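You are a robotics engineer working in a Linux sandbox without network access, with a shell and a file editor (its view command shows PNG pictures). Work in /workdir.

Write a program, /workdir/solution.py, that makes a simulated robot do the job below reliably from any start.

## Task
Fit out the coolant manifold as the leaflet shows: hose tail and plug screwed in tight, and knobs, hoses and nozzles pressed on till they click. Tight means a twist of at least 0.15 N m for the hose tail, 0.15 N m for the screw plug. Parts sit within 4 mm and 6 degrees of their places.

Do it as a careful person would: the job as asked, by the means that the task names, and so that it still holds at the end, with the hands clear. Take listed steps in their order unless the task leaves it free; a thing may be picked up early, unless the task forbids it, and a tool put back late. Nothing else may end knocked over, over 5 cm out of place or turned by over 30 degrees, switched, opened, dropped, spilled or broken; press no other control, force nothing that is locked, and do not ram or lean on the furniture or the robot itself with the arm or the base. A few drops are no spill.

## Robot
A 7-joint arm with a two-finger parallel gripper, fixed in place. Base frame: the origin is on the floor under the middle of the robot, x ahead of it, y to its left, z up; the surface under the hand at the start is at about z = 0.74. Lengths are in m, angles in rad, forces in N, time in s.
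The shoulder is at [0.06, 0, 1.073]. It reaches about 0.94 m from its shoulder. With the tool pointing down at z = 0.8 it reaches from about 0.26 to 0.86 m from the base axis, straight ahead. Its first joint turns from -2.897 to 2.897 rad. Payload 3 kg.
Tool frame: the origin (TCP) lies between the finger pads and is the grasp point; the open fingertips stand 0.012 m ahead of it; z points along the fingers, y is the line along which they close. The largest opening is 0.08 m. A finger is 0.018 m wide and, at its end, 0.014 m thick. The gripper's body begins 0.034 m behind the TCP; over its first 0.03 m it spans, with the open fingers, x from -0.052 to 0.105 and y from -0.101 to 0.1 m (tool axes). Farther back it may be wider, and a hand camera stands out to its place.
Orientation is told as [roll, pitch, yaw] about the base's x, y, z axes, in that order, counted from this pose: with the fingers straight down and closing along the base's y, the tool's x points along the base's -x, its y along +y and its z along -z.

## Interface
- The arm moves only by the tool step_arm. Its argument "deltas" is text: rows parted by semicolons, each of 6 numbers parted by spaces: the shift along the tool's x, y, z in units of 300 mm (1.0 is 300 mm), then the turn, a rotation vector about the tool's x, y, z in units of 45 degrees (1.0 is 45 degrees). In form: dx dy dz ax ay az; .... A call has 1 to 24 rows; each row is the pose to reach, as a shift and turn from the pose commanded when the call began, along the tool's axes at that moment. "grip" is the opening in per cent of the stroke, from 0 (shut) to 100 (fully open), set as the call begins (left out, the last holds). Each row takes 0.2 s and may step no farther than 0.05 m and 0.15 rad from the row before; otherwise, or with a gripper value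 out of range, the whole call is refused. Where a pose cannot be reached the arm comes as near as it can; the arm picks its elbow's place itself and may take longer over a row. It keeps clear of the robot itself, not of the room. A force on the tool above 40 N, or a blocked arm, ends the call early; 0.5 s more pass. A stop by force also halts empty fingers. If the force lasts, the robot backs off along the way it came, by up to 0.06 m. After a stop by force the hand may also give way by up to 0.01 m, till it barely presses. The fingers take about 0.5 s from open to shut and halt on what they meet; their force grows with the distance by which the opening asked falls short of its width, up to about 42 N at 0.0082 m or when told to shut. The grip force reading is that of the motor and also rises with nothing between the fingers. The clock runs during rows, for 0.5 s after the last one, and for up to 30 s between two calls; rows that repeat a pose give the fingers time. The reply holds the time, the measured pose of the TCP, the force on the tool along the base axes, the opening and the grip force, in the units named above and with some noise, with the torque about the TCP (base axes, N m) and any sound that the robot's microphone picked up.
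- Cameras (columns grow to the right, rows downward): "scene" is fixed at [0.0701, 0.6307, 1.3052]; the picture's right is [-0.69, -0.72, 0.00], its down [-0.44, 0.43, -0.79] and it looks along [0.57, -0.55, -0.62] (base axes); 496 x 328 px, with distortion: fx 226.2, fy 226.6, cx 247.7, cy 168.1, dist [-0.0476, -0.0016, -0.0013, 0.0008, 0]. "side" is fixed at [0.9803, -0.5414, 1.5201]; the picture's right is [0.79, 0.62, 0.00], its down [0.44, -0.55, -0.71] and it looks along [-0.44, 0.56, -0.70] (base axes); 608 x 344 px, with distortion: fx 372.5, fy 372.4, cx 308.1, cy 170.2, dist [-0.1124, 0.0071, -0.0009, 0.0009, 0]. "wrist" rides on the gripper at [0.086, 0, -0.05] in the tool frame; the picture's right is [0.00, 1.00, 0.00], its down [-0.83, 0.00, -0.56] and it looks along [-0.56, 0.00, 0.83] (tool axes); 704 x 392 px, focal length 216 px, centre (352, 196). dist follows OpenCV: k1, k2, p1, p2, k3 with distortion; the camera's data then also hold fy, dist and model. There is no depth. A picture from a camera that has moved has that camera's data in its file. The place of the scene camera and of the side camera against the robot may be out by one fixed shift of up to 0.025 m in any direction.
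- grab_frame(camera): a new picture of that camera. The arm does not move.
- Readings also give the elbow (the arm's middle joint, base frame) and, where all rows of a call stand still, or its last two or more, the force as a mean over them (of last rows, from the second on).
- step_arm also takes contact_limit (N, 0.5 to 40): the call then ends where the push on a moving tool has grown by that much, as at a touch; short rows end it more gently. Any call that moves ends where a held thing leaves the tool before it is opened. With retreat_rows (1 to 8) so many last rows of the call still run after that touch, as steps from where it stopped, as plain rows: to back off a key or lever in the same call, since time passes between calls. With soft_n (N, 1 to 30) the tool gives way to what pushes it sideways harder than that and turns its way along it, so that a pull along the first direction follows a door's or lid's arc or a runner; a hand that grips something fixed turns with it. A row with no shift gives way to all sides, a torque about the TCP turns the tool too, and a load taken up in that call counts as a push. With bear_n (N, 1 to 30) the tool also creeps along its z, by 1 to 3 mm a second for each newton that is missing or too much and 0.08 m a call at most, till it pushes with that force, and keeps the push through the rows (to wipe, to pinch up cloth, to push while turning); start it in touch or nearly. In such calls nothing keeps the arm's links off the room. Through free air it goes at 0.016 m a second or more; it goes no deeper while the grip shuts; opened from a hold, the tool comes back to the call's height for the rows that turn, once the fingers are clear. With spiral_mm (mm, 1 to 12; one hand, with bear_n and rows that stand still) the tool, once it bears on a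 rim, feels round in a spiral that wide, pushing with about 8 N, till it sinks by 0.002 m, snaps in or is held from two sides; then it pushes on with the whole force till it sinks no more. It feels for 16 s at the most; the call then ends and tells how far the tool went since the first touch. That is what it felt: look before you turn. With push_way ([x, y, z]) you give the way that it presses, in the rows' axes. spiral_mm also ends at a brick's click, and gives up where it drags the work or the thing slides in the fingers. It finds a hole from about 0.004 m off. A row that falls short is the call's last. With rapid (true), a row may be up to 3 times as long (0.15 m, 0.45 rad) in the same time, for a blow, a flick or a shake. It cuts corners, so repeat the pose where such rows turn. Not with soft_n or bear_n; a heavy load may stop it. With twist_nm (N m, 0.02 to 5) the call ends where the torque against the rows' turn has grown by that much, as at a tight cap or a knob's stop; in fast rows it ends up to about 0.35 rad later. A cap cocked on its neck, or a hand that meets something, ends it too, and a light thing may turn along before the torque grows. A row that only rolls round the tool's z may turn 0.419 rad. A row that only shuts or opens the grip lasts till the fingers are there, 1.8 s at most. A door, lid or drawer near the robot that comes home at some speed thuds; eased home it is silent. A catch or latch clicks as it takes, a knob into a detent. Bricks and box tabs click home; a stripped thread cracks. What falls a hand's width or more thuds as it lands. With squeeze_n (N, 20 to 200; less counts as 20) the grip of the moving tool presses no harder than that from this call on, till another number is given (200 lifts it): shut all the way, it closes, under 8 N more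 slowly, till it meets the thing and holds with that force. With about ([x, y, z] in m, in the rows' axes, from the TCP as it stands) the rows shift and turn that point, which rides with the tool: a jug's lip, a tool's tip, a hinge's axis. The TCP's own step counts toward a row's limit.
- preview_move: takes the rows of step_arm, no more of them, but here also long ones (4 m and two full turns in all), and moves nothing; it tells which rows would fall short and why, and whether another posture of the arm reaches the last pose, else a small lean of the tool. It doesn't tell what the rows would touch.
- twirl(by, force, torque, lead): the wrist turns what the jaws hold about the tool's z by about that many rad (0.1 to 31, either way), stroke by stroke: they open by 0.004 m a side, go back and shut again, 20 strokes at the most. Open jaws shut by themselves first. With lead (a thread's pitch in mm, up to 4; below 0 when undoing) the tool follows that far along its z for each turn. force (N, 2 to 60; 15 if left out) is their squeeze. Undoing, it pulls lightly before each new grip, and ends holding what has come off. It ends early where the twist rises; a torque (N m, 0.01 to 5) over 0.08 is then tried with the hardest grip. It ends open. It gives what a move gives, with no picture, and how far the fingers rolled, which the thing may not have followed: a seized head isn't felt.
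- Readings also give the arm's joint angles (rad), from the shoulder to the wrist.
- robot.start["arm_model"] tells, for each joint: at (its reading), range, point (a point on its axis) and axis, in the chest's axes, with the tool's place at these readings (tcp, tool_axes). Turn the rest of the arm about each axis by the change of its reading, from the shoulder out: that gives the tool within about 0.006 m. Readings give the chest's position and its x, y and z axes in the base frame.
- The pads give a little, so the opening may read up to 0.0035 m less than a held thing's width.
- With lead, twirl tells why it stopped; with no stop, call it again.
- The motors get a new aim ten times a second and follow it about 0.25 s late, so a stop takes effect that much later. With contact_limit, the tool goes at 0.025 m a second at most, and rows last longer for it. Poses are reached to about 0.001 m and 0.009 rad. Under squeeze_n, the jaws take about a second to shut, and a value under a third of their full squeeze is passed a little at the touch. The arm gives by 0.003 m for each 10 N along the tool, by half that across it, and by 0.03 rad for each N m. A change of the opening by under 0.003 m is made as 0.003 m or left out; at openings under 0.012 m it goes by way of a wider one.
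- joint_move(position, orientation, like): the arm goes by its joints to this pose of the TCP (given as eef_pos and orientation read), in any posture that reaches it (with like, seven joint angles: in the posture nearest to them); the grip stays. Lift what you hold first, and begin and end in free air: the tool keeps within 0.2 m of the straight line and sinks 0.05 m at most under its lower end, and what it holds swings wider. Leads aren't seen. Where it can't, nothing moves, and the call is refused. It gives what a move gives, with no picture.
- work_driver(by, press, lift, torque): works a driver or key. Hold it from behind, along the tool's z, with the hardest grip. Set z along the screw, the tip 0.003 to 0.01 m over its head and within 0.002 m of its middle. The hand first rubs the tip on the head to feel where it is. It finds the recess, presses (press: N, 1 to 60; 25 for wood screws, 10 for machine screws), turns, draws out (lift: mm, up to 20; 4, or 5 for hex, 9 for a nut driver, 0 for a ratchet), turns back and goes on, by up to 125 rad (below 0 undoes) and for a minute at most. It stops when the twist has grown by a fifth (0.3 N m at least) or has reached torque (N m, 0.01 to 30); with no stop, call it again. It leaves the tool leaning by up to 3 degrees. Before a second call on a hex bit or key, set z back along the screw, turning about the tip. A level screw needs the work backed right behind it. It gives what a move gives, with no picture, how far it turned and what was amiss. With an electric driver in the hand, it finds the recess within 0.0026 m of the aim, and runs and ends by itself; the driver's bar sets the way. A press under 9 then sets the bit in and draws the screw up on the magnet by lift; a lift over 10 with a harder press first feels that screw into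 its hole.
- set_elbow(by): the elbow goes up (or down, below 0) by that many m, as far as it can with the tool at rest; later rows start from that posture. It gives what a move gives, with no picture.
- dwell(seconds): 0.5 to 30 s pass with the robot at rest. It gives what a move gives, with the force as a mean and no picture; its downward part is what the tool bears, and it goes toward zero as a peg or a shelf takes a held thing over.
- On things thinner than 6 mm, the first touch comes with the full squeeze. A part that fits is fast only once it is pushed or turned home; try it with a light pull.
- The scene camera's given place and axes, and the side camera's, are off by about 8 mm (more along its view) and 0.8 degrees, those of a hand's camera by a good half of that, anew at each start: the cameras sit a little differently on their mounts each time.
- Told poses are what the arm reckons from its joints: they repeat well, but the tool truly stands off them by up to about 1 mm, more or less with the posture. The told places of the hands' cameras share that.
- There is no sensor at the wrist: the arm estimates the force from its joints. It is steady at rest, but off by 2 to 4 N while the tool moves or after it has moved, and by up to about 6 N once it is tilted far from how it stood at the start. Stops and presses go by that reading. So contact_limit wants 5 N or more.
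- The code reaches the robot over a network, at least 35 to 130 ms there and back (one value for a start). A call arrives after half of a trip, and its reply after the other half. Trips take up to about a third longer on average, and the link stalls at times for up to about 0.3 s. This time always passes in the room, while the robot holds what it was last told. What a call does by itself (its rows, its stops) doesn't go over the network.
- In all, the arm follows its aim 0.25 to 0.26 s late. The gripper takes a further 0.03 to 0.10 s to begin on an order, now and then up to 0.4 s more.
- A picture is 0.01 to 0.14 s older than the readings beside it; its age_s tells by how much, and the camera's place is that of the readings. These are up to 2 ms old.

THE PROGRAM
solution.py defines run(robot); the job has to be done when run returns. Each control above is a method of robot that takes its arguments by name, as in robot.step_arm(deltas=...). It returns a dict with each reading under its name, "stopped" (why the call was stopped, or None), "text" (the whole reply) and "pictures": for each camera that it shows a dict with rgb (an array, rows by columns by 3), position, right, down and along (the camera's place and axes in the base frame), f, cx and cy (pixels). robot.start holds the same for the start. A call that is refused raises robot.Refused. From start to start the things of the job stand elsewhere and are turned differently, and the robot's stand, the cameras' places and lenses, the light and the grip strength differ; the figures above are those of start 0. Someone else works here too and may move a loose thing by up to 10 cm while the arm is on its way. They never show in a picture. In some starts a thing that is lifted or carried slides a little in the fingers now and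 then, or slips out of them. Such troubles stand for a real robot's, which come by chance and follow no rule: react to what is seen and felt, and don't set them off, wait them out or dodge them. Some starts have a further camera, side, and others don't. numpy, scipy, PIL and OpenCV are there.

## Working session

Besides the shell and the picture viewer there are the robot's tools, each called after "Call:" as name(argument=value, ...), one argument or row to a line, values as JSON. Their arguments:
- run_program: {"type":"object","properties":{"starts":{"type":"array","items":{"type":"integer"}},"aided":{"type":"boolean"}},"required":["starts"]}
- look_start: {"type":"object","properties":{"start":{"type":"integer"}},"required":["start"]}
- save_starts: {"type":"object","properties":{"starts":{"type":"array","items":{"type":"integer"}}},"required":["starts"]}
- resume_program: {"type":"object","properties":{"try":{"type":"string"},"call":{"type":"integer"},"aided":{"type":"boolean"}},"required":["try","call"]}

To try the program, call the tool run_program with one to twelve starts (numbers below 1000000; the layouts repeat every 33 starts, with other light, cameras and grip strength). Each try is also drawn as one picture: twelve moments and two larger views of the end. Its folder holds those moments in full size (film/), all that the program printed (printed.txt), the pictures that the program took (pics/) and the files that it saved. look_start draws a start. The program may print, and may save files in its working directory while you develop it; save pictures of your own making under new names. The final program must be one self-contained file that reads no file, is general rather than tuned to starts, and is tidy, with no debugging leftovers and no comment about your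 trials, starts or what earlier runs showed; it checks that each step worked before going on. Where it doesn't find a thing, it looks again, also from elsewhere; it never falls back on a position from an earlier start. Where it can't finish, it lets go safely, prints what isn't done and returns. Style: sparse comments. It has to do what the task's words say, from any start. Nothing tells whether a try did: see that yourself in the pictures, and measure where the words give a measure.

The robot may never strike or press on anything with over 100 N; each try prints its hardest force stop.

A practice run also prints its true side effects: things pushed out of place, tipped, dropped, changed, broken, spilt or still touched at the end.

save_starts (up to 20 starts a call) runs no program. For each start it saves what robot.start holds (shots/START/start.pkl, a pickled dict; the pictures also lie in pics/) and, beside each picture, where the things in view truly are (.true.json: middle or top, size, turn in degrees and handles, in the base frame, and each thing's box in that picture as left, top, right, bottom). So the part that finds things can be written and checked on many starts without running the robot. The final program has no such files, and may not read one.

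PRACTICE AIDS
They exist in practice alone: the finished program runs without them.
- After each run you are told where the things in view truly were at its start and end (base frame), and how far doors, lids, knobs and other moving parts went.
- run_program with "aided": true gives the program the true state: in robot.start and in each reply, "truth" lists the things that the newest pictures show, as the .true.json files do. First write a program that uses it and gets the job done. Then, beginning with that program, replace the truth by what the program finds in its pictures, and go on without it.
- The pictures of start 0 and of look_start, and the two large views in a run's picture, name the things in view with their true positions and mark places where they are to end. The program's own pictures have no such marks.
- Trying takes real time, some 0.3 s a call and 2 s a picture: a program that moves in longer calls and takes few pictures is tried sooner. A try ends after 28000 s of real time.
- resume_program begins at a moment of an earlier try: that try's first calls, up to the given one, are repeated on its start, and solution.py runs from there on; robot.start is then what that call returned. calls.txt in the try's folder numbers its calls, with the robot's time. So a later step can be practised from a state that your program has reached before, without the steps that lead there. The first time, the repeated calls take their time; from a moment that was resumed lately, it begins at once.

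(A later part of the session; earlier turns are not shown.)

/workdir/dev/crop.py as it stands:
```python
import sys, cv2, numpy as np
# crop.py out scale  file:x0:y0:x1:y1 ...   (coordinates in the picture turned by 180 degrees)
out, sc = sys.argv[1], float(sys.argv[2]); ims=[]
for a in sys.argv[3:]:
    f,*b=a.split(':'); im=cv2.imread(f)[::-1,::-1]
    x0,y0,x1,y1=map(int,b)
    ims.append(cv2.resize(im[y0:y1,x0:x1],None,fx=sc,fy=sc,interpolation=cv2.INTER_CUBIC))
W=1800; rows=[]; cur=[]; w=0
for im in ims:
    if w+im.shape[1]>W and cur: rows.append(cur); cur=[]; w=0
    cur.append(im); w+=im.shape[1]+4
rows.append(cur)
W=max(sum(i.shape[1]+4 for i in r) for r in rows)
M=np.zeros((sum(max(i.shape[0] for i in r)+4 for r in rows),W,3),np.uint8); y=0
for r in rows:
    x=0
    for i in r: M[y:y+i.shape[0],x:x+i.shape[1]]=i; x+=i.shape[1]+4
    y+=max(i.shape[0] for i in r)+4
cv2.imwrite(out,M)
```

Call:
run_program(
  starts=[0,5],
  aided=true,
)

```text
start 0: the program ran to its end; ended at 178 s after 134 calls; force stops 1, the hardest at 40 N; side effects: none; picture: runs/005_start0/film.png
truly, at the start (base frame, m): hose tail middle [0.774, -0.011, 0.751], turned -126.0 degrees; screw plug middle [0.559, -0.414, 0.749], turned 88.0 degrees; tap knob middle [0.655, -0.25, 0.773], turned -91.0 degrees; tap knob middle [0.681, -0.331, 0.773], turned -89.0 degrees; tap knob middle [0.631, -0.365, 0.773], turned -90.0 degrees; short hose middle [0.705, 0.235, 0.8], turned -90.0 degrees; medium hose middle [0.705, 0.365, 0.82], turned -90.0 degrees; long hose middle [0.705, 0.3, 0.84], turned -90.0 degrees; round nozzle middle [0.66, 0.242, 0.787], turned -101.0 degrees; flat nozzle middle [0.631, 0.3, 0.789], turned -90.0 degrees; bent nozzle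 middle [0.631, 0.358, 0.786], turned -90.0 degrees
truly, at the end (base frame, m): hose tail middle [0.774, -0.011, 0.751], turned -126.0 degrees; screw plug middle [0.559, -0.414, 0.749], turned 88.0 degrees; tap knob middle [0.655, -0.25, 0.773], turned -91.0 degrees; tap knob middle [0.681, -0.331, 0.773], turned -89.0 degrees; tap knob middle [0.631, -0.365, 0.773], turned -90.0 degrees; short hose middle [0.705, 0.235, 0.8], turned -90.0 degrees; medium hose middle [0.705, 0.365, 0.82], turned -90.0 degrees; long hose middle [0.705, 0.3, 0.84], turned -90.0 degrees; round nozzle middle [0.66, 0.242, 0.787], turned -101.0 degrees; flat nozzle middle [0.631, 0.3, 0.789], turned -90.0 degrees; bent nozzle middle [0.631, 0.358, 0.786], turned -90.0 degrees; leaflet middle [0.932, 0.003, 0.873], turned -86.0 degrees
100 0.08 0.0
75 0.06 0.0
50 0.04 0.0
37 0.03 0.1
25 0.02 0.1
0 0.0 32.7
STOP stopped in row 11: the force on the tool passed its limit at 40 N (the readings are from after the stop); the commanded pose is now the measured one
-20 0.756 [0.4803, -0.0007, 0.7555] [-0.002, -0.349, 1.569] [-0.6, -2.1, 1.1] [0.15, 0.04, 0.01] [-0.56, 0.457, 0.485, 2.552, 0.576, 0.258, -2.246]
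STOP stopped in row 10: the force on the tool changed by as much as was asked; the commanded pose now lies on the row's line, as far along as the tool got
-25 0.756 [0.4796, -0.001, 0.7555] [0.003, -0.44, 1.569] [-1.4, -2.1, 1.7] [0.24, 0.0, 0.04] [-0.593, 0.468, 0.492, 2.522, 0.703, 0.344, -2.391]
STOP stopped in row 14: the force on the tool changed by as much as was asked; the commanded pose now lies on the row's line, as far along as the tool got
-30 0.763055136271329 [0.4799, 0.0, 0.7557] [-0.003, -0.524, 1.573] [-1.0, -0.4, 2.7] [-0.03, -0.06, 0.13] [-0.611, 0.478, 0.485, 2.498, 0.806, 0.421, -2.51]
STOP stopped in row 18: the force on the tool changed by as much as was asked; the commanded pose now lies on the row's line, as far along as the tool got
-35 0.7723743563110341 [0.4799, 0.0002, 0.7557] [0.002, -0.614, 1.572] [-1.0, -1.4, 2.9] [0.18, 0.02, 0.01] [-0.621, 0.494, 0.457, 2.466, 0.86, 0.525, -2.588]
STOP stopped in row 18: the force on the tool changed by as much as was asked; the commanded pose now lies on the row's line, as far along as the tool got
-40 0.7814471879510414 [0.4802, -0.0, 0.7644] [0.0, -0.696, 1.572] [-0.5, -0.5, -0.4] [0.25, 0.02, 0.05] [-0.637, 0.485, 0.436, 2.449, 0.895, 0.627, -2.635]
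STOP stopped in row 18: the force on the tool changed by as much as was asked; the commanded pose now lies on the row's line, as far along as the tool got
-50 0.7985798877981504 [0.4796, -0.0003, 0.7823] [0.009, -0.873, 1.56] [-1.4, -1.3, 4.0] [-0.22, 0.15, -0.04] [-0.679, 0.485, 0.401, 2.412, 0.932, 0.84, -2.695]
STOP stopped in row 16: the force on the tool changed by as much as was asked; the commanded pose now lies on the row's line, as far along as the tool got
-60 0.813932667397366 [0.4811, -0.0002, 0.8007] [0.002, -1.047, 1.575] [-1.1, -1.4, 2.3] [0.03, 0.02, 0.06] [-0.721, 0.51, 0.377, 2.363, 0.942, 1.037, -2.737]

start 5: the program ran to its end; ended at 179 s after 134 calls; force stops 0; side effects: none; picture: runs/005_start5/film.png
truly, at the start (base frame, m): hose tail middle [0.726, -0.068, 0.751], turned 130.0 degrees; screw plug middle [0.546, -0.361, 0.749], turned -61.0 degrees; tap knob middle [0.692, -0.262, 0.773], turned -112.0 degrees; tap knob middle [0.689, -0.339, 0.773], turned -78.0 degrees; tap knob middle [0.631, -0.365, 0.773], turned -90.0 degrees; short hose middle [0.705, 0.235, 0.8], turned -90.0 degrees; medium hose middle [0.705, 0.365, 0.82], turned -90.0 degrees; long hose middle [0.705, 0.3, 0.84], turned -90.0 degrees; round nozzle middle [0.65, 0.234, 0.787], turned -91.0 degrees; flat nozzle middle [0.631, 0.3, 0.789], turned -90.0 degrees; bent nozzle middle [0.631, 0.358, 0.786], turned -90.0 degrees
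truly, at the end (base frame, m): hose tail middle [0.726, -0.068, 0.751], turned 130.0 degrees; screw plug middle [0.546, -0.361, 0.749], turned -61.0 degrees; tap knob middle [0.692, -0.262, 0.773], turned -112.0 degrees; tap knob middle [0.689, -0.339, 0.773], turned -78.0 degrees; tap knob middle [0.631, -0.365, 0.773], turned -90.0 degrees; short hose middle [0.705, 0.235, 0.8], turned -90.0 degrees; medium hose middle [0.705, 0.365, 0.82], turned -90.0 degrees; long hose middle [0.705, 0.3, 0.84], turned -90.0 degrees; round nozzle middle [0.65, 0.234, 0.787], turned -91.0 degrees; flat nozzle middle [0.631, 0.3, 0.789], turned -90.0 degrees; bent nozzle middle [0.631, 0.358, 0.786], turned -90.0 degrees
100 0.08 0.1
75 0.06 0.1
50 0.04 0.1
37 0.03 0.0
25 0.02 0.0
0 0.0 36.5
STOP stopped in row 11: the force on the tool changed by as much as was asked; the commanded pose now lies on the row's line, as far along as the tool got
-20 0.756 [0.4793, -0.0003, 0.7546] [0.005, -0.344, 1.567] [1.2, 0.4, 0.9] [-0.29, 0.05, 0.04] [-0.494, 0.449, 0.433, 2.546, 0.628, 0.271, -2.279]
STOP stopped in row 10: the force on the tool changed by as much as was asked; the commanded pose now lies on the row's line, as far along as the tool got
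-25 0.756 [0.4796, 0.0002, 0.7547] [-0.003, -0.435, 1.573] [-0.1, -0.8, 1.1] [-0.13, -0.04, 0.02] [-0.525, 0.457, 0.44, 2.519, 0.773, 0.351, -2.44]
STOP stopped in row 14: the force on the tool changed by as much as was asked; the commanded pose now lies on the row's line, as far along as the tool got
-30 0.763055136271329 [0.4802, -0.0002, 0.7551] [-0.002, -0.52, 1.567] [0.4, -1.2, 2.4] [-0.14, -0.08, -0.1] [-0.538, 0.466, 0.421, 2.491, 0.859, 0.442, -2.539]
STOP stopped in row 19: the force on the tool changed by as much as was asked; the commanded pose now lies on the row's line, as far along as the tool got
-35 0.7723743563110341 [0.4806, -0.0001, 0.7552] [0.002, -0.609, 1.567] [-0.3, -1.8, 1.7] [-0.04, -0.17, 0.09] [-0.552, 0.482, 0.394, 2.461, 0.909, 0.539, -2.613]
STOP stopped in row 18: the force on the tool changed by as much as was asked; the commanded pose now lies on the row's line, as far along as the tool got
-40 0.7814471879510414 [0.4792, 0.0001, 0.7636] [0.002, -0.698, 1.565] [-0.4, 1.6, 1.9] [-0.54, 0.02, -0.07] [-0.567, 0.473, 0.372, 2.447, 0.944, 0.651, -2.663]
STOP stopped in row 19: the force on the tool changed by as much as was asked; the commanded pose now lies on the row's line, as far along as the tool got
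-50 0.7985798877981504 [0.4795, -0.0003, 0.7814] [0.002, -0.869, 1.564] [0.6, -1.2, 0.7] [-0.22, 0.0, 0.04] [-0.607, 0.473, 0.335, 2.41, 0.972, 0.855, -2.721]
STOP stopped in row 17: the force on the tool changed by as much as was asked; the commanded pose now lies on the row's line, as far along as the tool got
-60 0.813932667397366 [0.4803, 0.0005, 0.7994] [0.01, -1.044, 1.559] [0.7, -1.1, 1.2] [-0.42, 0.13, 0.11] [-0.651, 0.497, 0.311, 2.365, 0.979, 1.054, -2.751]
```

```bash
cd /workdir/runs/005_start0; python3 ../../dev/crop.py ../../dev/a.png 4 w15.png:270:110:480:220 w20.png:290:130:500:270 w21.png:270:60:430:270 w22.png:310:40:400:290 w40.png:300:100:410:200 w42.png:290:120:420:210 ../005_start5/w35.png:310:140:400:220 w35.png:310:140:400:220 w34.png:310:140:400:230 ../005_start5/w36.png:310:100:400:190
```

```text
(no output)
```

View /workdir/dev/a.png

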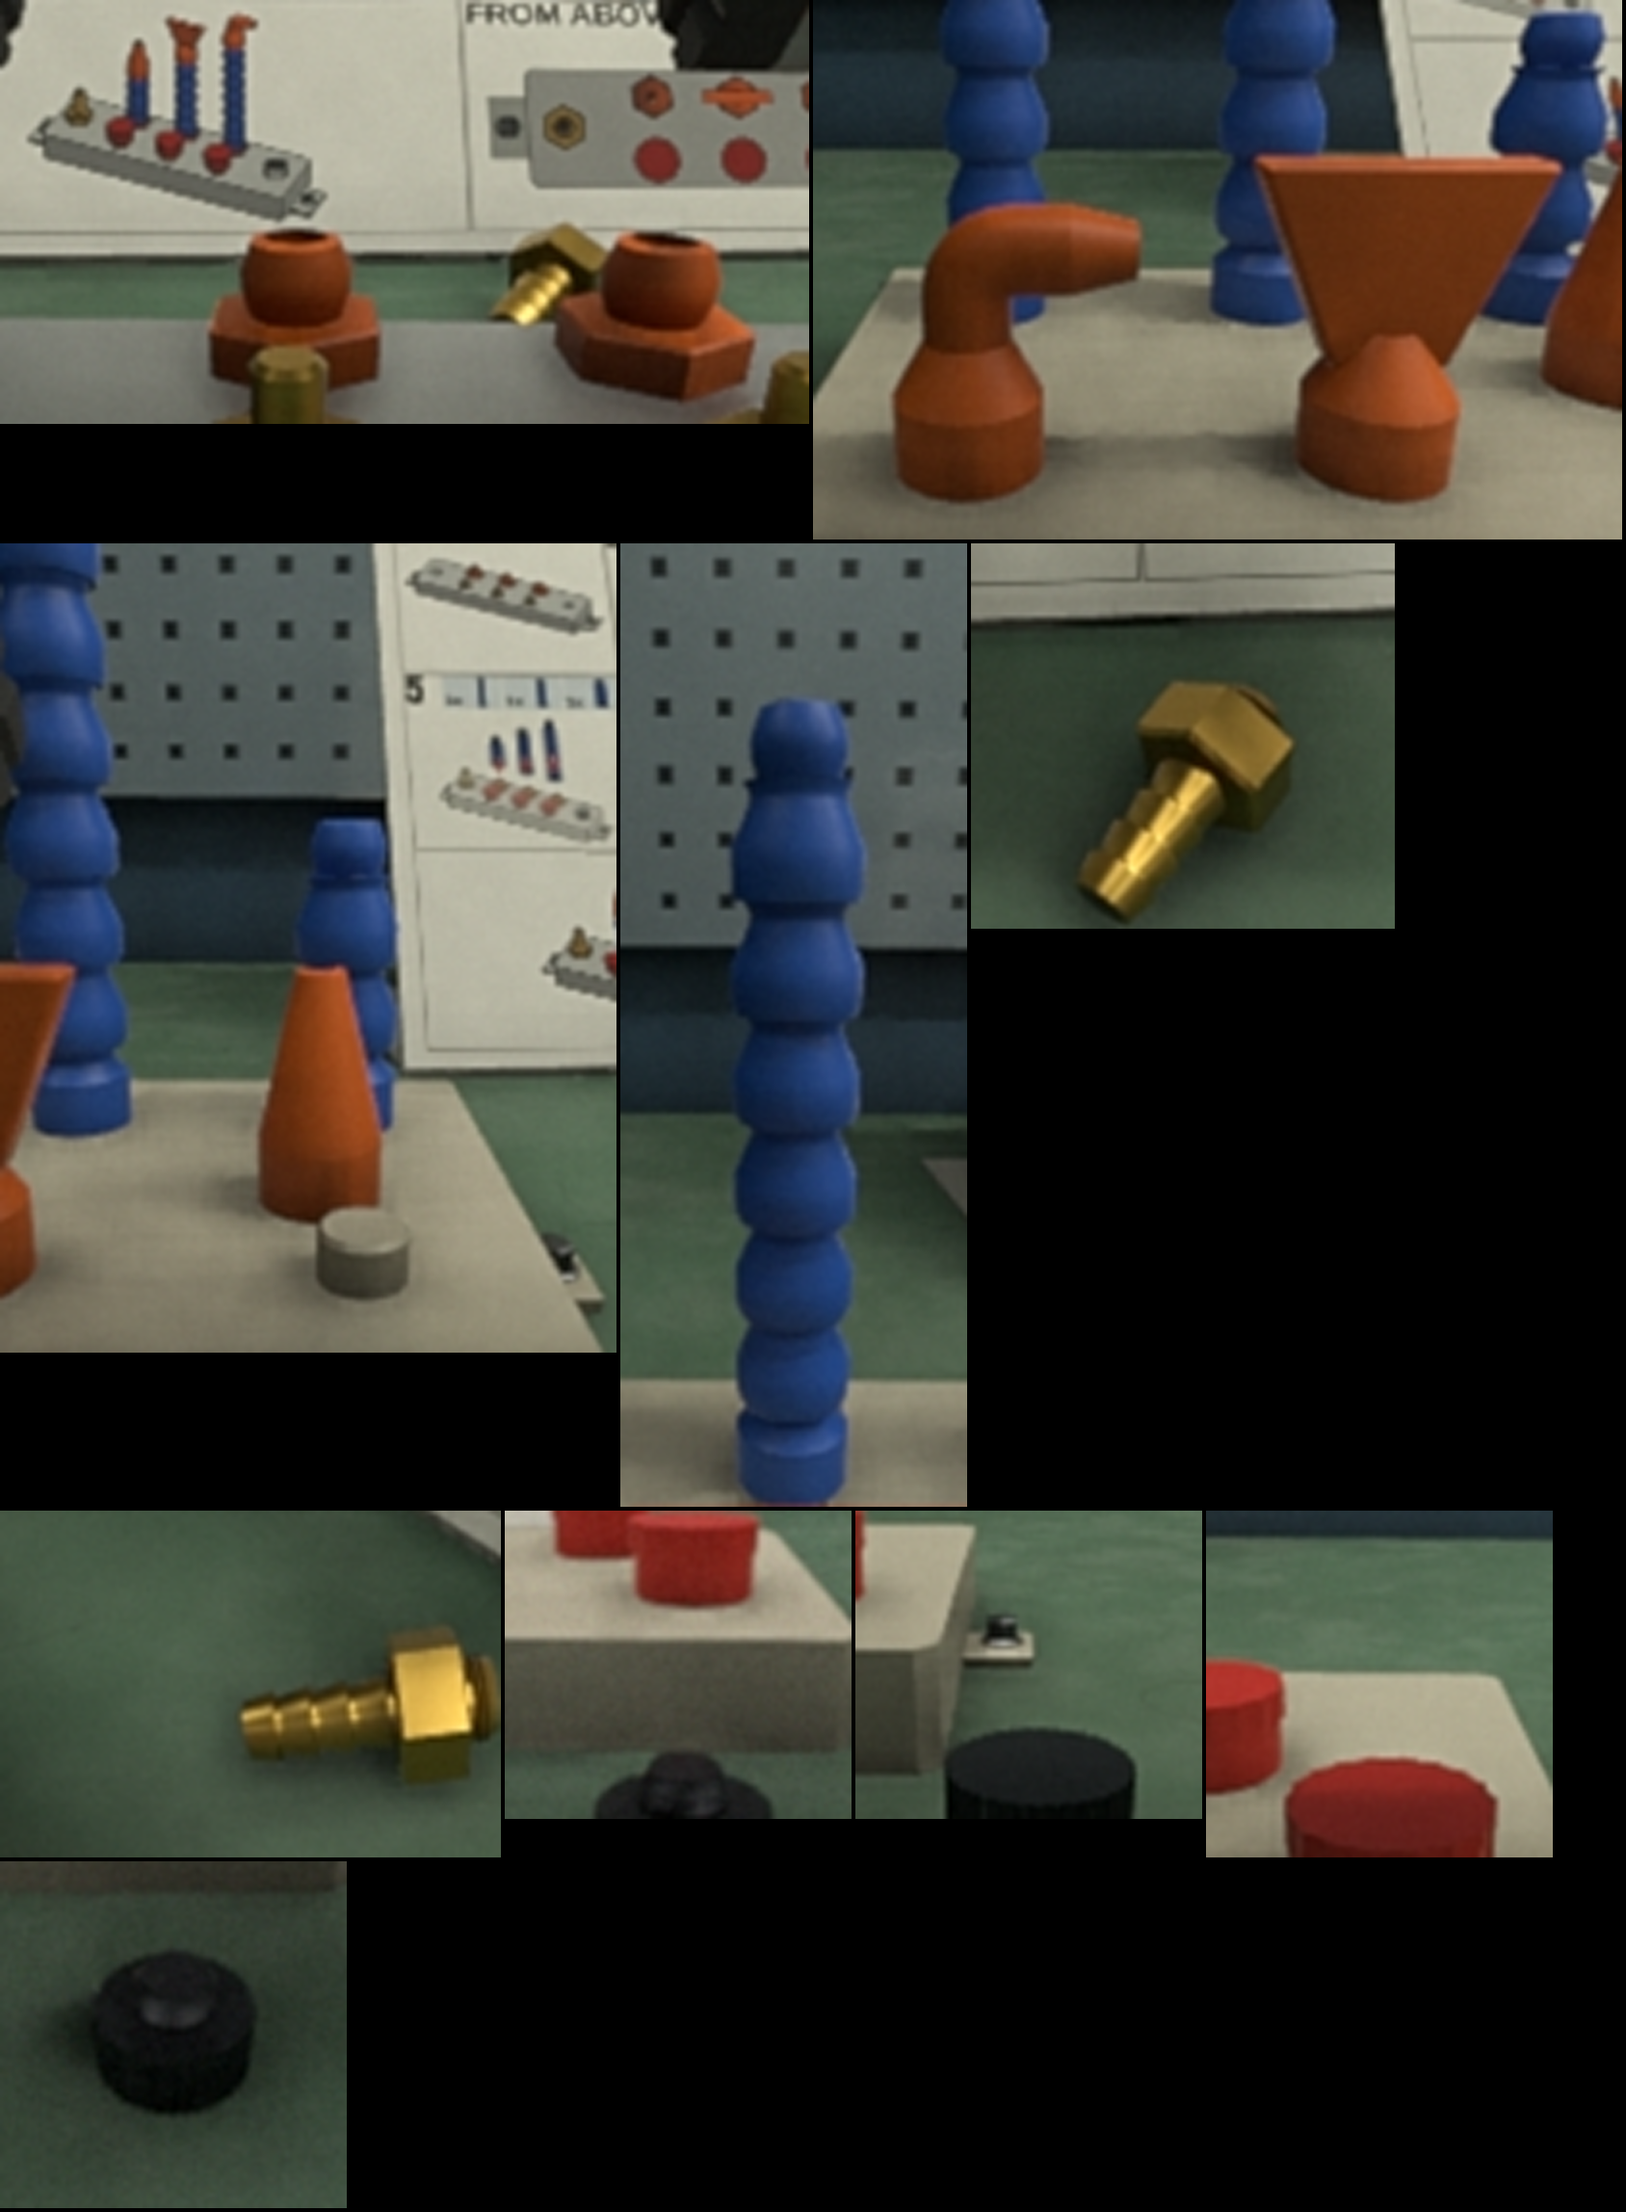

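```bash
cd /workdir; cat > dev/vis0.py <<'E'
import numpy as np, cv2, pickle
from scipy.spatial.transform import Rotation as Rot
def rv(w): return Rot.from_rotvec(w).as_matrix()
def rz(a): return rv([0,0,a])
class View:
    def __init__(s, f):
        d=pickle.load(open(f,'rb')); p=d['pic']; s.d=d; s.name=f
        s.img=p['rgb'].astype(np.float32); s.C0=np.array(p['position']); M=np.array([p['right'],p['down'],p['along']])
        u,_,vt=np.linalg.svd(M); s.M0=u@vt; s.f=p['f']; s.c=np.array([p['cx'],p['cy']]); s.set(np.zeros(9))
    def set(s,h):
        s.C=s.C0+s.M0.T@h[:3]; s.M=rv(h[3:6])@s.M0; s.ff=s.f*(1+h[6]); s.cc=s.c+h[7:9]*1000
    def proj(s,P):
        q=(P-s.C)@s.M.T
        return q[...,:2]/np.maximum(q[...,2:],1e-3)*s.ff+s.cc
    def ray(s,uv):
        d=np.r_[(np.array(uv)-s.cc)/s.ff,1]@s.M; return d/np.linalg.norm(d)
    def onz(s,uv,z):
        d=s.ray(uv); return s.C+d*(z-s.C[2])/d[2]
def lathe(prof,n=40,at=(0,0),ph=0):
    a=np.arange(n)*2*np.pi/n+ph
    return np.concatenate([np.c_[at[0]+r*np.cos(a),at[1]+r*np.sin(a),np.full(n,z)] for r,z in prof])
def outline(pieces,v,use=None,step=1.5):
    hs=[];out=[]
    for V in pieces:
        uv=v.proj(V); i=cv2.convexHull(uv.astype(np.float32),returnPoints=False)[:,0]; j=np.roll(i,-1)
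        e=uv[j]-uv[i]; L=np.hypot(*e.T)+1e-9; n=np.c_[e[:,1],-e[:,0]]/L[:,None]
        if ((uv[i]-uv[i].mean(0))*n).sum()<0: n=-n
        ok=L>0.02
        hs.append((uv,i,j,L,n,n[ok],(uv[i]*n).sum(1)[ok], ((V-v.C)@v.M[2]).min()>0.02))
    off=np.cumsum([0]+[len(V) for V in pieces])
    for k,(uv,i,j,L,n,_,_,good) in enumerate(hs):
        if (use is not None and k not in use) or not good: continue
        cum=np.r_[0,np.cumsum(L)]; s=np.arange(step/2,cum[-1],step); e=np.searchsorted(cum,s)-1; t=(s-cum[e])/L[e]
        p=uv[i[e]]*(1-t[:,None])+uv[j[e]]*t[:,None]; keep=(p>6).all(1)&(p<np.array(v.img.shape[1::-1])-7).all(1)
        q=p+n[e]*1.5
        for m,h in enumerate(hs):
            if m!=k and h[7]: keep&=((p@h[5].T-h[6]).max(1)>-0.01)&((q@h[5].T-h[6]).max(1)>0.7)
        out.append(np.c_[i[e]+off[k],j[e]+off[k],t,n[e],p][keep])
    return np.concatenate(out) if out else np.zeros((0,7))
def measure(v,p,n,reach,cls=None):
    s=np.arange(-reach-3,reach+3.01,.5); tg=np.c_[-n[:,1],n[:,0]]
    def samp(im):
        return sum(cv2.remap(im,(p[:,None]+s[None,:,None]*n[:,None]+k*tg[:,None]).astype(np.float32),None,cv2.INTER_LINEAR,borderMode=cv2.BORDER_REPLICATE) for k in (-.6,0,.6))/3
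    P=samp(v.img); g=P[:,2:]-P[:,:-2]; sm=s[1:-1]
    mag=np.linalg.norm(P[:,4:]-P[:,:-4],axis=2)[:,4:-4]
    if cls is not None:
        c=samp(cls); mag=np.sqrt(mag)*np.clip(c[:,2:-10]-c[:,10:-2],0,None)*10
    k=mag.argmax(1); N=np.arange(len(p)); str_=mag[N,k]; k=k+5
    d=P[N,k+1+3]-P[N,k+1-3]; d/=np.linalg.norm(d,axis=1,keepdims=True)+1e-6
    gp=np.clip((g*d[:,None]).sum(2),0,None)**2; x=sm[k]
    for _ in range(4):
        w=gp*np.exp(-.5*((sm[None]-x[:,None])/1.3)**2); x=(w*sm).sum(1)/(w.sum(1)+1e-9)
    return x,str_
def classes(img):
    im=cv2.GaussianBlur(img,(0,0),.6); R,G,B=im[...,0],im[...,1],im[...,2]
    sg=lambda x:np.clip(x,0,1).astype(np.float32)
    warm=sg(((R-B)/(R+12)-.25)/.3)
    return dict(orange=sg(((R-G)/(R+12)-.15)/.25),red=sg(((R-G)/(R+12)-.2)/.3),brass=warm*sg(1-((R-G)/(R+12)-.25)/.15),warm=warm,blue=sg(((B-G)/(B+12)-.2)/.2),black=sg(1-((G-R)/(G+3)-.08)/.12)*sg((110-G)/40))
def fit(build,x,free,views,reaches,sig=None,verbose=True):
    """build(x)->list of (pieces,use,cls); x dict of params incl. 'h'"""
    keys=[(k,i) for k in free for i in (range(len(x[k])) if not isinstance(free[k],list) else free[k])]
    x={k:np.array(v,float) for k,v in x.items()}; x0={k:v.copy() for k,v in x.items()}
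    for v in views:
        if not hasattr(v,'cls'): v.cls=classes(v.img)
    for reach in reaches:
        obs=[]; G=build(x)
        for v in views:
            v.set(x['h'])
            for gi,(pieces,use,cls) in enumerate(G):
                o=outline(pieces,v,use)
                if len(o)==0: continue
                d,st=measure(v,o[:,5:7],o[:,3:5],reach,v.cls[cls] if cls else None); ok=st>15
                obs.append((v,gi,o[ok],(o[ok,5:7]*o[ok,3:5]).sum(1)+d[ok]))
        def res(x):
            G=[np.concatenate(g[0]) for g in build(x)]; r=[]
            for v in views: v.set(x['h'])
            for v,gi,o,t in obs:
                P=G[gi][o[:,0].astype(int)]*(1-o[:,2:3])+G[gi][o[:,1].astype(int)]*o[:,2:3]
                r.append((v.proj(P)*o[:,3:5]).sum(1)-t+x.get('grow',[0])[0]*1000)
            return np.concatenate(r)
        r=res(x); J=[]
        for k,i in keys:
            x[k][i]+=1e-6; J.append((res(x)-r)/1e-6); x[k][i]-=1e-6
        J=np.array(J).T; dx=np.zeros(len(keys)); sc=max(.35,reach*.25)
        pr=np.array([1/(sig or {}).get(k,.01)**2 for k,i in keys]); e0=np.array([x[k][i]-x0[k][i] for k,i in keys])
        for _ in range(6):
            rr=r+J@dx; w=1/(1+(rr/sc)**2)**2; H=J.T@(J*w[:,None])+np.diag(pr)*4; dx=-np.linalg.solve(H,J.T@(w*r)+4*pr*e0)
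        for (k,i),d in zip(keys,dx): x[k][i]+=d
        rr=res(x)
    if verbose:
        print('n',len(rr),'med',np.median(abs(rr)).round(3),'in',(abs(rr)<1).mean().round(2))
        for k in free: print(' ',k,np.round(x[k]*1000,2).tolist())
    return x
def draw(build,x,v,sc=4,pad=12):
    v.set(x['h']); pts=[outline(p,v,u,1.) for p,u,c in build(x)]; pts=np.concatenate(pts)[:,5:7]
    if len(pts)==0: return np.zeros((10,10,3),np.uint8)
    lo=np.maximum(pts.min(0).astype(int)-pad,0); hi=pts.max(0).astype(int)+pad
    im=cv2.resize(np.clip(v.img*1.3,0,255)[lo[1]:hi[1],lo[0]:hi[0],::-1].astype(np.uint8),None,fx=sc,fy=sc,interpolation=cv2.INTER_CUBIC)
    for p in pts:
        q=((p-lo+.5)*sc-.5).round().astype(int)
        if 0<=q[1]<im.shape[0] and 0<=q[0]<im.shape[1]: im[q[1],q[0]]=(255,255,0) 
    return im[::-1,::-1]
def sheet(ims,out,W=1800):
    rows=[];cur=[];w=0
    for im in ims:
        if w+im.shape[1]>W and cur: rows.append(cur);cur=[];w=0
        cur.append(im); w+=im.shape[1]+4
    rows.append(cur); W=max(sum(i.shape[1]+4 for i in r) for r in rows)
    M=np.zeros((sum(max(i.shape[0] for i in r)+4 for r in rows),W,3),np.uint8); y=0
    for r in rows:
        x=0
        for i in r: M[y:y+i.shape[0],x:x+i.shape[1]]=i; x+=i.shape[1]+4
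        y+=max(i.shape[0] for i in r)+4
    cv2.imwrite(out,M)
E
cat > dev/man0.py <<'E'
import sys; sys.path.insert(0,'/workdir/dev')
from vis0 import *
for run in ['005_start0','005_start5']:
    V=[View(f'/workdir/runs/{run}/w{i:02d}.pkl') for i in range(18)]
    m=np.array([np.r_[v.d['R'].T@(v.C0-v.d['p']), Rot.from_matrix(v.M0@v.d['R']).as_rotvec()] for v in V]); print(m.mean(0).round(5), m.std(0).round(5))
    for nm in ['orange','brass']:
        for i in [0,1,5,7,14]:
            v=V[i]; c=classes(v.img)[nm]; n,l,st,ce=cv2.connectedComponentsWithStats((c>.5).astype(np.uint8))
            print(nm,i,[v.onz(ce[k],.783).round(3)[:2].tolist() for k in range(1,n) if st[k,4]>250])
E
python3 dev/man0.py
```

```text
[ 8.67400e-02 -8.10000e-04 -5.09900e-02  4.67110e-01  4.68120e-01
 -1.52098e+00] [0.00071 0.00103 0.0003  0.00094 0.00087 0.00068]
orange 0 [[0.641, -0.23], [0.664, 0.243], [0.67, -0.057], [0.671, -0.005], [0.671, 0.048]]
orange 1 [[0.652, 0.198], [0.672, -0.057], [0.672, -0.004], [0.673, 0.048]]
orange 5 [[0.68, -0.058], [0.68, -0.005], [0.68, 0.047], [0.343, 0.115], [0.321, 0.142], [0.664, 0.238], [0.636, 0.293]]
orange 7 [[0.681, -0.051], [0.681, 0.002], [0.681, 0.053], [0.658, -0.211], [0.667, 0.211]]
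orange 14 [[0.671, -0.056], [0.671, 0.048], [0.672, -0.004]]
brass 0 [[0.63, -0.056], [0.63, -0.004], [0.631, 0.048], [0.719, -0.015]]
brass 1 [[0.633, -0.004], [0.633, 0.048], [0.633, -0.056], [0.728, -0.014]]
brass 5 [[0.641, -0.057], [0.858, -0.037], [0.753, -0.03], [0.641, -0.006], [0.641, 0.047]]
brass 7 [[0.641, -0.051], [0.642, 0.002], [0.642, 0.054]]
brass 14 [[0.632, -0.054], [0.632, -0.004], [0.632, 0.047], [0.71, -0.016]]
[ 8.62500e-02  7.10000e-04 -5.06400e-02  4.67670e-01  4.66890e-01
 -1.52008e+00] [0.00081 0.00069 0.00024 0.00084 0.00072 0.00053]
orange 0 [[0.648, 0.221], [0.664, -0.273], [0.664, -0.05], [0.664, -0.001], [0.665, 0.048], [0.668, -0.222]]
orange 1 [[0.642, 0.187], [0.67, -0.049], [0.669, -0.001], [0.669, 0.047], [0.675, -0.212]]
orange 5 [[0.677, -0.052], [0.82, -0.025], [0.677, -0.003], [0.896, 0.01], [0.882, 0.023], [0.678, 0.046], [0.336, 0.132], [0.345, 0.174], [0.647, 0.224]]
orange 7 [[0.677, -0.046], [0.677, 0.003], [0.677, 0.051], [0.651, 0.213]]
orange 14 [[0.671, -0.05], [0.672, -0.001], [0.671, 0.048], [0.676, -0.203]]
brass 0 [[0.626, -0.049], [0.627, -0.001], [0.627, 0.048]]
brass 1 [[0.633, -0.049], [0.633, -0.001], [0.633, 0.047], [0.688, -0.046]]
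brass 5 [[0.707, -0.07], [0.641, -0.052], [0.641, -0.003], [0.641, 0.046]]
brass 7 [[0.719, -0.05], [0.64, -0.046], [0.641, 0.003], [0.64, 0.052]]
brass 14 [[0.634, -0.049], [0.635, -0.001], [0.635, 0.047]]
```

```bash
cd /workdir; cat > dev/t1.py <<'E'
import sys; sys.path.insert(0,'/workdir/dev')
from vis0 import *
np.set_printoptions(suppress=True,linewidth=200)
Mt=np.array([[0,1,0],[-.8271,0,-.5621],[-.5621,0,.8271]])
for run in ['005_start0','005_start5']:
    V=[View(f'/workdir/runs/{run}/w{i:02d}.pkl') for i in range(45)]
    print(np.mean([v.M0@v.d['R'] for v in V],0).round(4))
    A=np.concatenate([np.c_[v.d['R'],np.eye(3)] for v in V]); b=np.concatenate([v.C0-v.d['p'] for v in V]); x=np.linalg.lstsq(A,b,rcond=None)[0]; print(x*1000, (A@x-b).std()*1000)
    for v in V[:45:2]:
        print(v.d['p'], ((v.C0-v.d['p']-v.d['R']@[.086,0,-.05])*1000).round(1), (Rot.from_matrix(v.M0.T@Mt@v.d['R'].T).as_rotvec()*1000).round(1), v.d['pic']['age_s'])
E
python3 dev/t1.py
```

```text
[[-0.0012  1.      0.0002]
 [-0.8272 -0.0008 -0.562 ]
 [-0.5619 -0.0008  0.8272]]
[ 86.28603793  -0.03139171 -50.2985162   -0.62865416  -1.47412951   0.68651946] 0.1594947980505023
[ 0.6    -0.0006  0.8396] [-0.8 -1.4  1.2] [-0.  -0.2 -1.6] 0.026
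[0.7005 0.0001 0.8298] [-0.8 -1.5  1. ] [ 0.1  0.  -1.5] 0.043
[ 0.6594 -0.0002  0.8499] [-0.9 -1.5  1.1] [-0.   0.2 -2.7] 0.041
[0.6591 0.0004 0.8503] [-0.3 -1.7  0.9] [ 0.7  1.7 -0.6] 0.05
[ 0.6599 -0.0003  0.8496] [-0.9 -1.6  1.2] [-0.   1.5 -1.4] 0.043
[ 0.6595 -0.0295  0.8505] [-0.8 -1.2  1. ] [-1.5  0.7 -0.9] 0.048
[0.6402 0.0004 0.8598] [-0.7 -1.7  0.9] [-0.   1.3 -2.2] 0.03
[ 0.6597 -0.      0.8493] [-0.9 -1.4  0.7] [-0.6  0.9 -1.6] 0.05
[ 0.66   -0.0504  0.8292] [-1.4 -1.5  0.8] [-0.8 -0.6 -0.9] 0.052
[0.5995 0.2999 0.8796] [-1.2 -1.4  1. ] [-0.2  0.6 -0.3] 0.036
[0.6095 0.3494 0.8505] [-1.1 -1.5  0.8] [-0.6 -0.2 -0.4] 0.036
[0.65   0.3004 0.8998] [-0.9 -1.6  0.7] [-0.4 -0.4 -1.1] 0.034
[0.6197 0.3004 0.981 ] [-1.1 -1.7  0.9] [-0.8  0.  -1.7] 0.048
[0.63   0.3002 0.9709] [-0.6 -1.7  0.8] [-0.2  0.3 -1.3] 0.052
[0.5593 0.3001 0.9699] [-0.4 -1.7  0.7] [-0.8  1.1 -1.3] 0.044
[0.5596 0.3299 0.8897] [-0.8 -1.4  1.2] [ 0.8  1.4 -1. ] 0.029
[ 0.5999 -0.3003  0.8983] [-0.9 -1.5  1. ] [-1.5 -0.1 -1.1] 0.04
[ 0.6299 -0.3648  0.8401] [-1.2 -1.5  0.8] [ 0.2  1.  -0.5] 0.049
[ 0.5495 -0.4142  0.7801] [-0.7 -1.1  1. ] [-0.6 -0.1 -1.5] 0.04
[ 0.6    -0.3001  0.8999] [-1.2 -1.6  1.1] [ 0.6  0.6 -0.8] 0.05
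[ 0.7636 -0.0115  0.8103] [-0.9 -1.4  0.9] [ 0.9  0.4 -1.9] 0.025
[ 0.7483 -0.0106  0.8201] [-0.7 -1.7  1. ] [-0.3 -0.3 -1.9] 0.048
[ 0.7487 -0.0109  0.8202] [-0.7 -1.4  1. ] [-0.   0.5 -1.4] 0.035
[[-0.0002  1.     -0.0006]
 [-0.8273 -0.0005 -0.5618]
 [-0.5618  0.0004  0.8273]]
[ 85.91349454   0.02065697 -50.16387324  -0.86843288   1.0879752    0.4197963 ] 0.14653879499265057
[0.6001 0.0001 0.8404] [-0.5  1.3  0.7] [ 0.7  1.  -0.3] 0.026
[0.7003 0.0001 0.8305] [-0.7  1.   0.7] [ 0.4  1.4 -0.2] 0.039
[ 0.6595 -0.0003  0.8503] [-0.9  1.2  0.5] [-0.7  0.5 -0.5] 0.044
[0.6602 0.     0.8502] [-0.9  1.1  0.6] [ 0.7  0.8 -0.7] 0.04
[ 0.6603 -0.0009  0.8496] [-0.8  1.2  0.4] [0.7 0.4 0. ] 0.039
[ 0.6601 -0.0298  0.8497] [-0.6  0.9  0.7] [ 0.6  0.6 -0.2] 0.02
[0.6398 0.     0.8595] [-0.6  1.1  0.7] [ 0.   1.  -0.5] 0.02
[0.6597 0.     0.8498] [-1.   1.2  0.7] [ 0.2  0.7 -0.6] 0.04
[ 0.6604 -0.0504  0.8305] [-0.8  1.   0.6] [1.5 0.5 0.8] 0.02
[0.5984 0.3003 0.8807] [-0.7  1.   0.7] [ 0.3  0.3 -0. ] 0.039
[0.6098 0.3504 0.8509] [-1.   1.2  0.5] [ 1.1  0.3 -0.3] 0.035
[0.6498 0.2996 0.9002] [-0.9  1.1  0.7] [1.1 1.7 1.5] 0.026
[0.6207 0.3009 0.9805] [-0.9  1.2  0.3] [ 0.8  0.5 -0.8] 0.022
[0.63   0.3006 0.9701] [-1.   1.2  0.7] [ 0.8  1.4 -1.2] 0.043
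[0.5604 0.3006 0.9698] [-1.   1.   0.7] [ 0.2  0.6 -0.4] 0.033
[0.5593 0.3298 0.8905] [-0.9  1.2  0.4] [ 0.5 -0.1  0. ] 0.034
[ 0.6014 -0.3001  0.9003] [-0.8  1.1  0.7] [-0.   1.1  0.9] 0.038
[ 0.6297 -0.3652  0.8403] [-1.   1.4  1. ] [-0.2  1.2 -0.8] 0.034
[ 0.5355 -0.3614  0.78  ] [-0.8  1.1  0.6] [1.4 0.5 0.2] 0.027
[ 0.6001 -0.2999  0.9003] [-0.5  1.   0.3] [ 0.8  0.  -0.4] 0.035
[ 0.7157 -0.068   0.8099] [-0.6  1.   0.8] [0.1 0.9 0.2] 0.018
[ 0.7002 -0.0674  0.8192] [-0.8  1.3  0.6] [1.2 1.1 0. ] 0.024
[ 0.7009 -0.069   0.8198] [-0.5  1.2  0.6] [-0.4  0.9 -1.1] 0.043
```

```bash
cd /workdir; cat > dev/man1.py <<'E'
import sys; sys.path.insert(0,'/workdir/dev')
from vis0 import *
np.set_printoptions(suppress=True,linewidth=200)
def load(run,idx):
    V=[View(f'/workdir/runs/{run}/w{i:02d}.pkl') for i in idx]
    off=np.mean([v.C0-v.d['p']-v.d['R']@[.086,0,-.05] for v in V],0)
    for v in V: v.C0=v.C0-off
    return V
def build(x):
    px,py,pz,yaw=x['pose']; T=lambda V:V@rz(yaw).T+[px,py,pz]
    row,pitch=x['grid']; hr,hh,br,bz,bt=x['ball']; sr,sh,tr,th,ch=x['stem']
    P=[]
    for k in (-1,0,1):
        at=(row,k*pitch); P.append(T(lathe([(hr,0),(hr,hh)],6,at)))
        P.append(T(lathe([(br*np.cos(a),bz+br*np.sin(a)) for a in np.linspace(-.5,np.arcsin(min((bt-bz)/br,.99)),8)],32,at)))
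    for k in (-1,0,1):
        at=(-row,k*pitch); P.append(T(lathe([(sr,0),(sr,sh)],6,at))); P.append(T(lathe([(tr,sh),(tr,th-ch),(tr-ch,th)],24,at)))
    G=[(P,range(6),'orange'),(P,range(6,12),'brass')]
    if 'hole' in x:
        ax,ay,ar,bx,by,br2=x['hole']
        G.append(([T(lathe([(ar,0)],32,(ax,ay))),T(lathe([(br2,0)],32,(bx,by)))]+P,range(2),None))
        a,b,c,xo,yo=x['top']; q=np.array([[sx*(a-u*c)+xo,sy*(b-(1-u)*c)+yo,0] for sx in(-1,1) for sy in (-1,1) for u in (0,1)])
        G.append(([T(q)]+P,range(1),None))
    return G
if __name__=='__main__':
  for run in ['005_start0','005_start5']:
    V=load(run,range(18))
    x=dict(h=np.zeros(9),pose=[.655,0,.774,0],grid=[.02,.05],ball=[.014,.008,.008,.014,.020],stem=[.0105,.007,.004,.017,.001],grow=[0])
    x=fit(build,x,dict(h=[0,1,2,3,4,5],pose=1),V,[12,10,8,6,4])
    x=fit(build,x,dict(h=[0,1,2,3,4,5],pose=1,grid=1,ball=1,stem=1),V,[4,3,2,2,2,2],sig=dict(stem=.002))
    x['hole']=[0,.1,.009,0,-.1,.007]; x['top']=[.04,.125,.003,0,0]
    x=fit(build,x,dict(hole=1,top=1),V,[14,10,8,5,4,3,2,2],verbose=False)
    x=fit(build,x,dict(h=[0,1,2,3,4,5],pose=1,grid=1,ball=1,stem=1,hole=1,top=1),V,[2,2,2],sig=dict(stem=.002))
    y=fit(build,x,dict(h=1,pose=1,grid=1,ball=1,stem=1,hole=1,top=1,grow=1),V,[2,2,2],sig=dict(stem=.002))
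    pickle.dump(x,open(f'/workdir/dev/man_{run}.pkl','wb'))
    if run=='005_start0': sheet([draw(build,x,V[i],3) for i in (1,15)],'/workdir/dev/a.png')
E
time python3 dev/man1.py
```

```text
n 7987 med 1.848 in 0.3
  h [5.17, 0.44, 3.8, 9.21, 14.05, 7.0, 0.0, 0.0, 0.0]
  pose [658.11, 0.43, 774.16, 7.44]
n 8632 med 0.204 in 0.92
  h [3.58, -0.12, -2.31, 5.63, 2.42, 5.94, 0.0, 0.0, 0.0]
  pose [658.16, 0.49, 772.45, 2.37]
  grid [20.53, 55.07]
  ball [14.35, 7.26, 8.43, 13.14, 19.58]
  stem [9.91, 7.35, 4.03, 17.89, 1.16]
n 19887 med 0.227 in 0.94
  h [3.72, -0.11, -2.45, 5.12, 3.31, 5.53, 0.0, 0.0, 0.0]
  pose [658.19, 0.49, 772.09, 1.88]
  grid [20.55, 55.18]
  ball [14.31, 7.61, 8.45, 13.34, 19.93]
  stem [9.83, 7.75, 3.99, 18.21, 1.18]
  hole [-0.0, 111.48, 8.13, -9.56, -90.89, 17.12]
  top [38.05, 135.44, 4.27, 0.45, -0.05]
n 19951 med 0.211 in 0.94
  h [3.42, -0.12, -1.85, -1.01, 4.46, 4.94, -4.76, -0.71, -1.47]
  pose [658.2, 0.47, 772.21, 1.29]
  grid [20.56, 55.18]
  ball [14.4, 7.62, 8.5, 13.34, 19.88]
  stem [9.93, 7.69, 3.98, 18.16, 1.06]
  hole [-0.04, 111.44, 8.16, -9.6, -90.7, 17.33]
  top [38.17, 135.52, 4.24, 0.45, -0.03]
  grow [-0.11]
n 7591 med 1.769 in 0.31
  h [4.48, -1.88, -3.86, 16.08, 13.3, 7.33, 0.0, 0.0, 0.0]
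  pose [657.13, -0.04, 772.96, 7.58]
n 7966 med 0.2 in 0.93
  h [2.97, -0.93, -11.67, 6.93, 3.43, 3.63, 0.0, 0.0, 0.0]
  pose [657.19, 0.07, 771.93, -0.03]
  grid [20.5, 55.06]
  ball [14.28, 7.22, 8.33, 13.23, 19.43]
  stem [9.86, 7.29, 3.92, 17.83, 1.09]Traceback (most recent call last):
  File "/workdir/dev/man1.py", line 32, in <module>
    x=fit(build,x,dict(hole=1,top=1),V,[14,10,8,5,4,3,2,2],verbose=False)
  File "/workdir/dev/vis0.py", line 70, in fit
    o=outline(pieces,v,use)
  File "/workdir/dev/vis0.py", line 37, in outline
    if m!=k and h[7]: keep&=((p@h[5].T-h[6]).max(1)>-0.01)&((q@h[5].T-h[6]).max(1)>0.7)
                             ~~~~~~~~~~~~~~~~~~~^^^
    return umr_maximum(a, axis, None, out, keepdims, initial, where)
ValueError: zero-size array to reduction operation maximum which has no identity

real	0m14.966s
user	0m16.838s
sys	0m0.214s
```

View /workdir/dev/a.png

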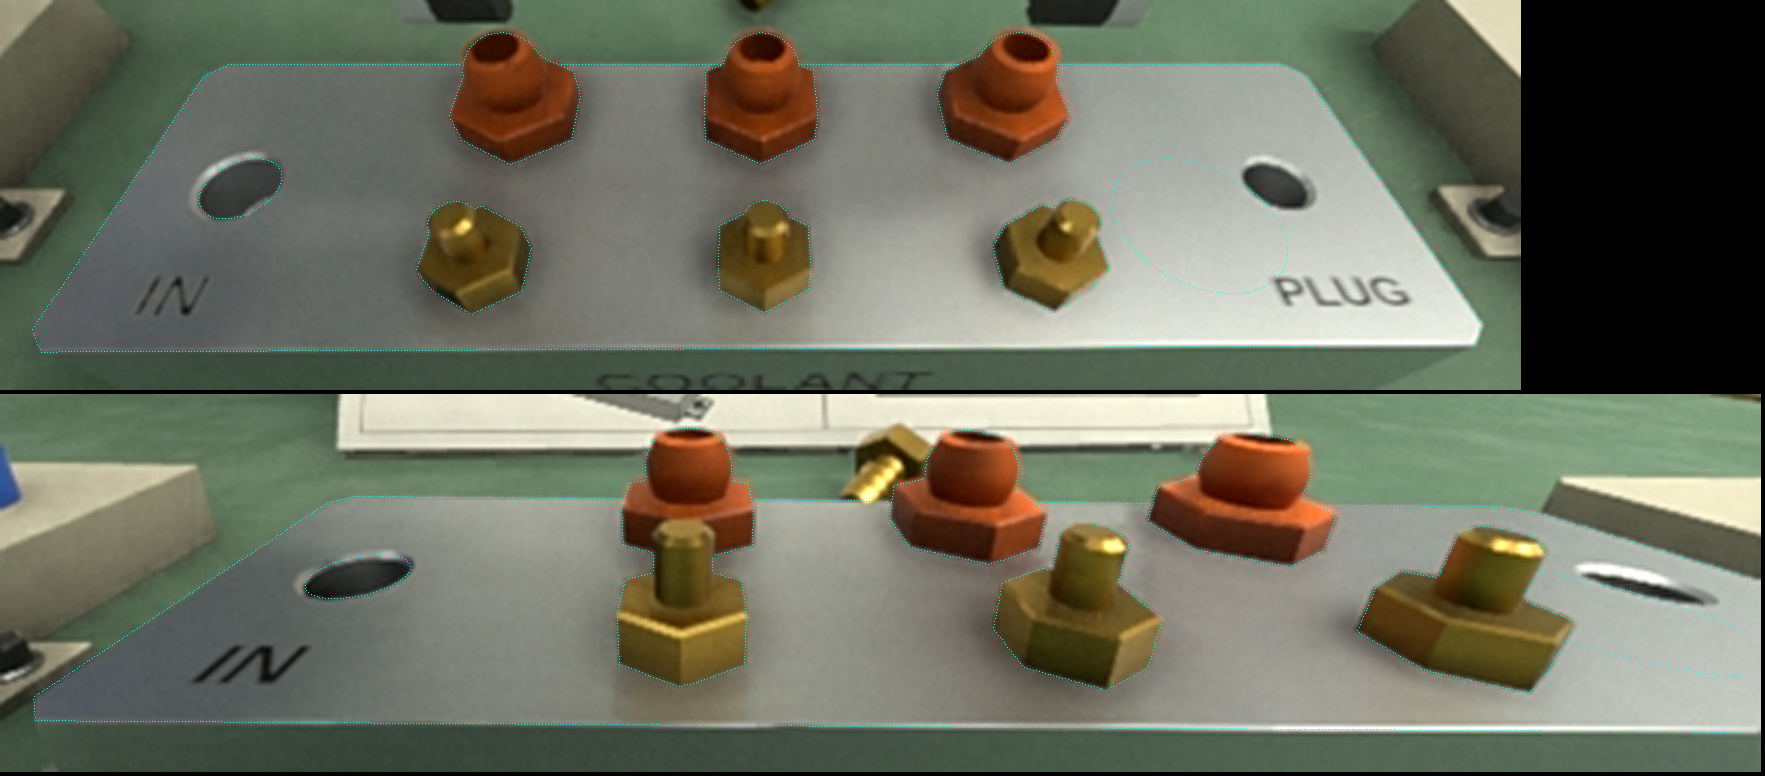

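```bash
cd /workdir; python3 - <<'E'
s=open('dev/man1.py').read()
s=s.replace("x['hole']=[0,.1,.009,0,-.1,.007]; x['top']=[.04,.125,.003,0,0]","x['hole']=[0,.112,.008,0,-.112,.0065,-.001]; x['top']=[.038,.135,.004,0,0]").replace("[14,10,8,5,4,3,2,2]","[3,2,2]").replace("grid=[.02,.05]","grid=[.0205,.055]").replace("pose=[.655,0,.774,0]","pose=[.657,0,.772,0]")
s=s.replace("ax,ay,ar,bx,by,br2=x['hole']","ax,ay,ar,bx,by,br2,hz=x['hole']").replace("(ar,0)","(ar,hz)").replace("(br2,0)","(br2,hz)")
s=s.replace("    if run=='005_start0': sheet","    if 0: sheet")
open('dev/man1.py','w').write(s)
E
python3 dev/man1.py | grep -v "^n 7\|^n 8" | tail -42
```

```text
  stem [9.91, 7.35, 4.02, 17.88, 1.14]
n 20156 med 0.226 in 0.94
  h [3.72, -0.09, -2.45, 4.98, 3.32, 5.58, 0.0, 0.0, 0.0]
  pose [658.19, 0.49, 772.09, 1.93]
  grid [20.55, 55.19]
  ball [14.31, 7.61, 8.45, 13.33, 19.95]
  stem [9.83, 7.76, 3.98, 18.23, 1.18]
  hole [0.53, 112.29, 8.16, 0.48, -112.57, 6.46, -0.95]
  top [38.05, 135.45, 4.28, 0.45, -0.06]
n 20248 med 0.211 in 0.94
  h [3.43, -0.1, -1.89, -1.18, 4.47, 4.99, -4.4, -0.69, -1.48]
  pose [658.2, 0.47, 772.22, 1.34]
  grid [20.56, 55.17]
  ball [14.43, 7.61, 8.52, 13.34, 19.9]
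  stem [9.96, 7.69, 4.0, 18.17, 1.04]
  hole [0.43, 112.09, 8.23, 0.37, -112.45, 6.57, -0.83]
  top [38.2, 135.55, 4.26, 0.45, -0.03]
  grow [-0.15]
  h [3.16, -1.45, -11.64, 10.94, 4.6, 3.43, 0.0, 0.0, 0.0]
  pose [657.22, 0.01, 771.96, -0.52]
  h [2.95, -0.91, -11.67, 6.82, 3.32, 3.53, 0.0, 0.0, 0.0]
  pose [657.19, 0.07, 771.93, -0.13]
  grid [20.5, 55.06]
  ball [14.28, 7.21, 8.32, 13.22, 19.43]
  stem [9.87, 7.29, 3.92, 17.83, 1.09]
n 18795 med 0.225 in 0.94
  h [2.9, -1.16, -11.6, 7.43, 2.94, 3.29, 0.0, 0.0, 0.0]
  pose [657.21, 0.08, 771.42, 0.65]
  grid [20.52, 55.12]
  ball [14.23, 7.57, 8.33, 13.46, 19.8]
  stem [9.78, 7.71, 3.91, 18.18, 1.18]
  hole [-0.28, 111.4, 7.99, -0.32, -111.47, 6.54, 0.17]
  top [38.13, 135.25, 4.38, 0.33, 0.12]
n 18861 med 0.218 in 0.94
  h [2.72, -1.32, -11.79, 5.57, 3.88, 3.14, 2.23, -0.48, -0.55]
  pose [657.2, 0.07, 771.32, 0.58]
  grid [20.53, 55.11]
  ball [14.29, 7.56, 8.39, 13.41, 19.86]
  stem [9.82, 7.75, 3.93, 18.23, 1.17]
  hole [-0.24, 111.36, 8.03, -0.25, -111.49, 6.57, 0.1]
  top [38.2, 135.28, 4.35, 0.33, 0.06]
  grow [-0.07]
```

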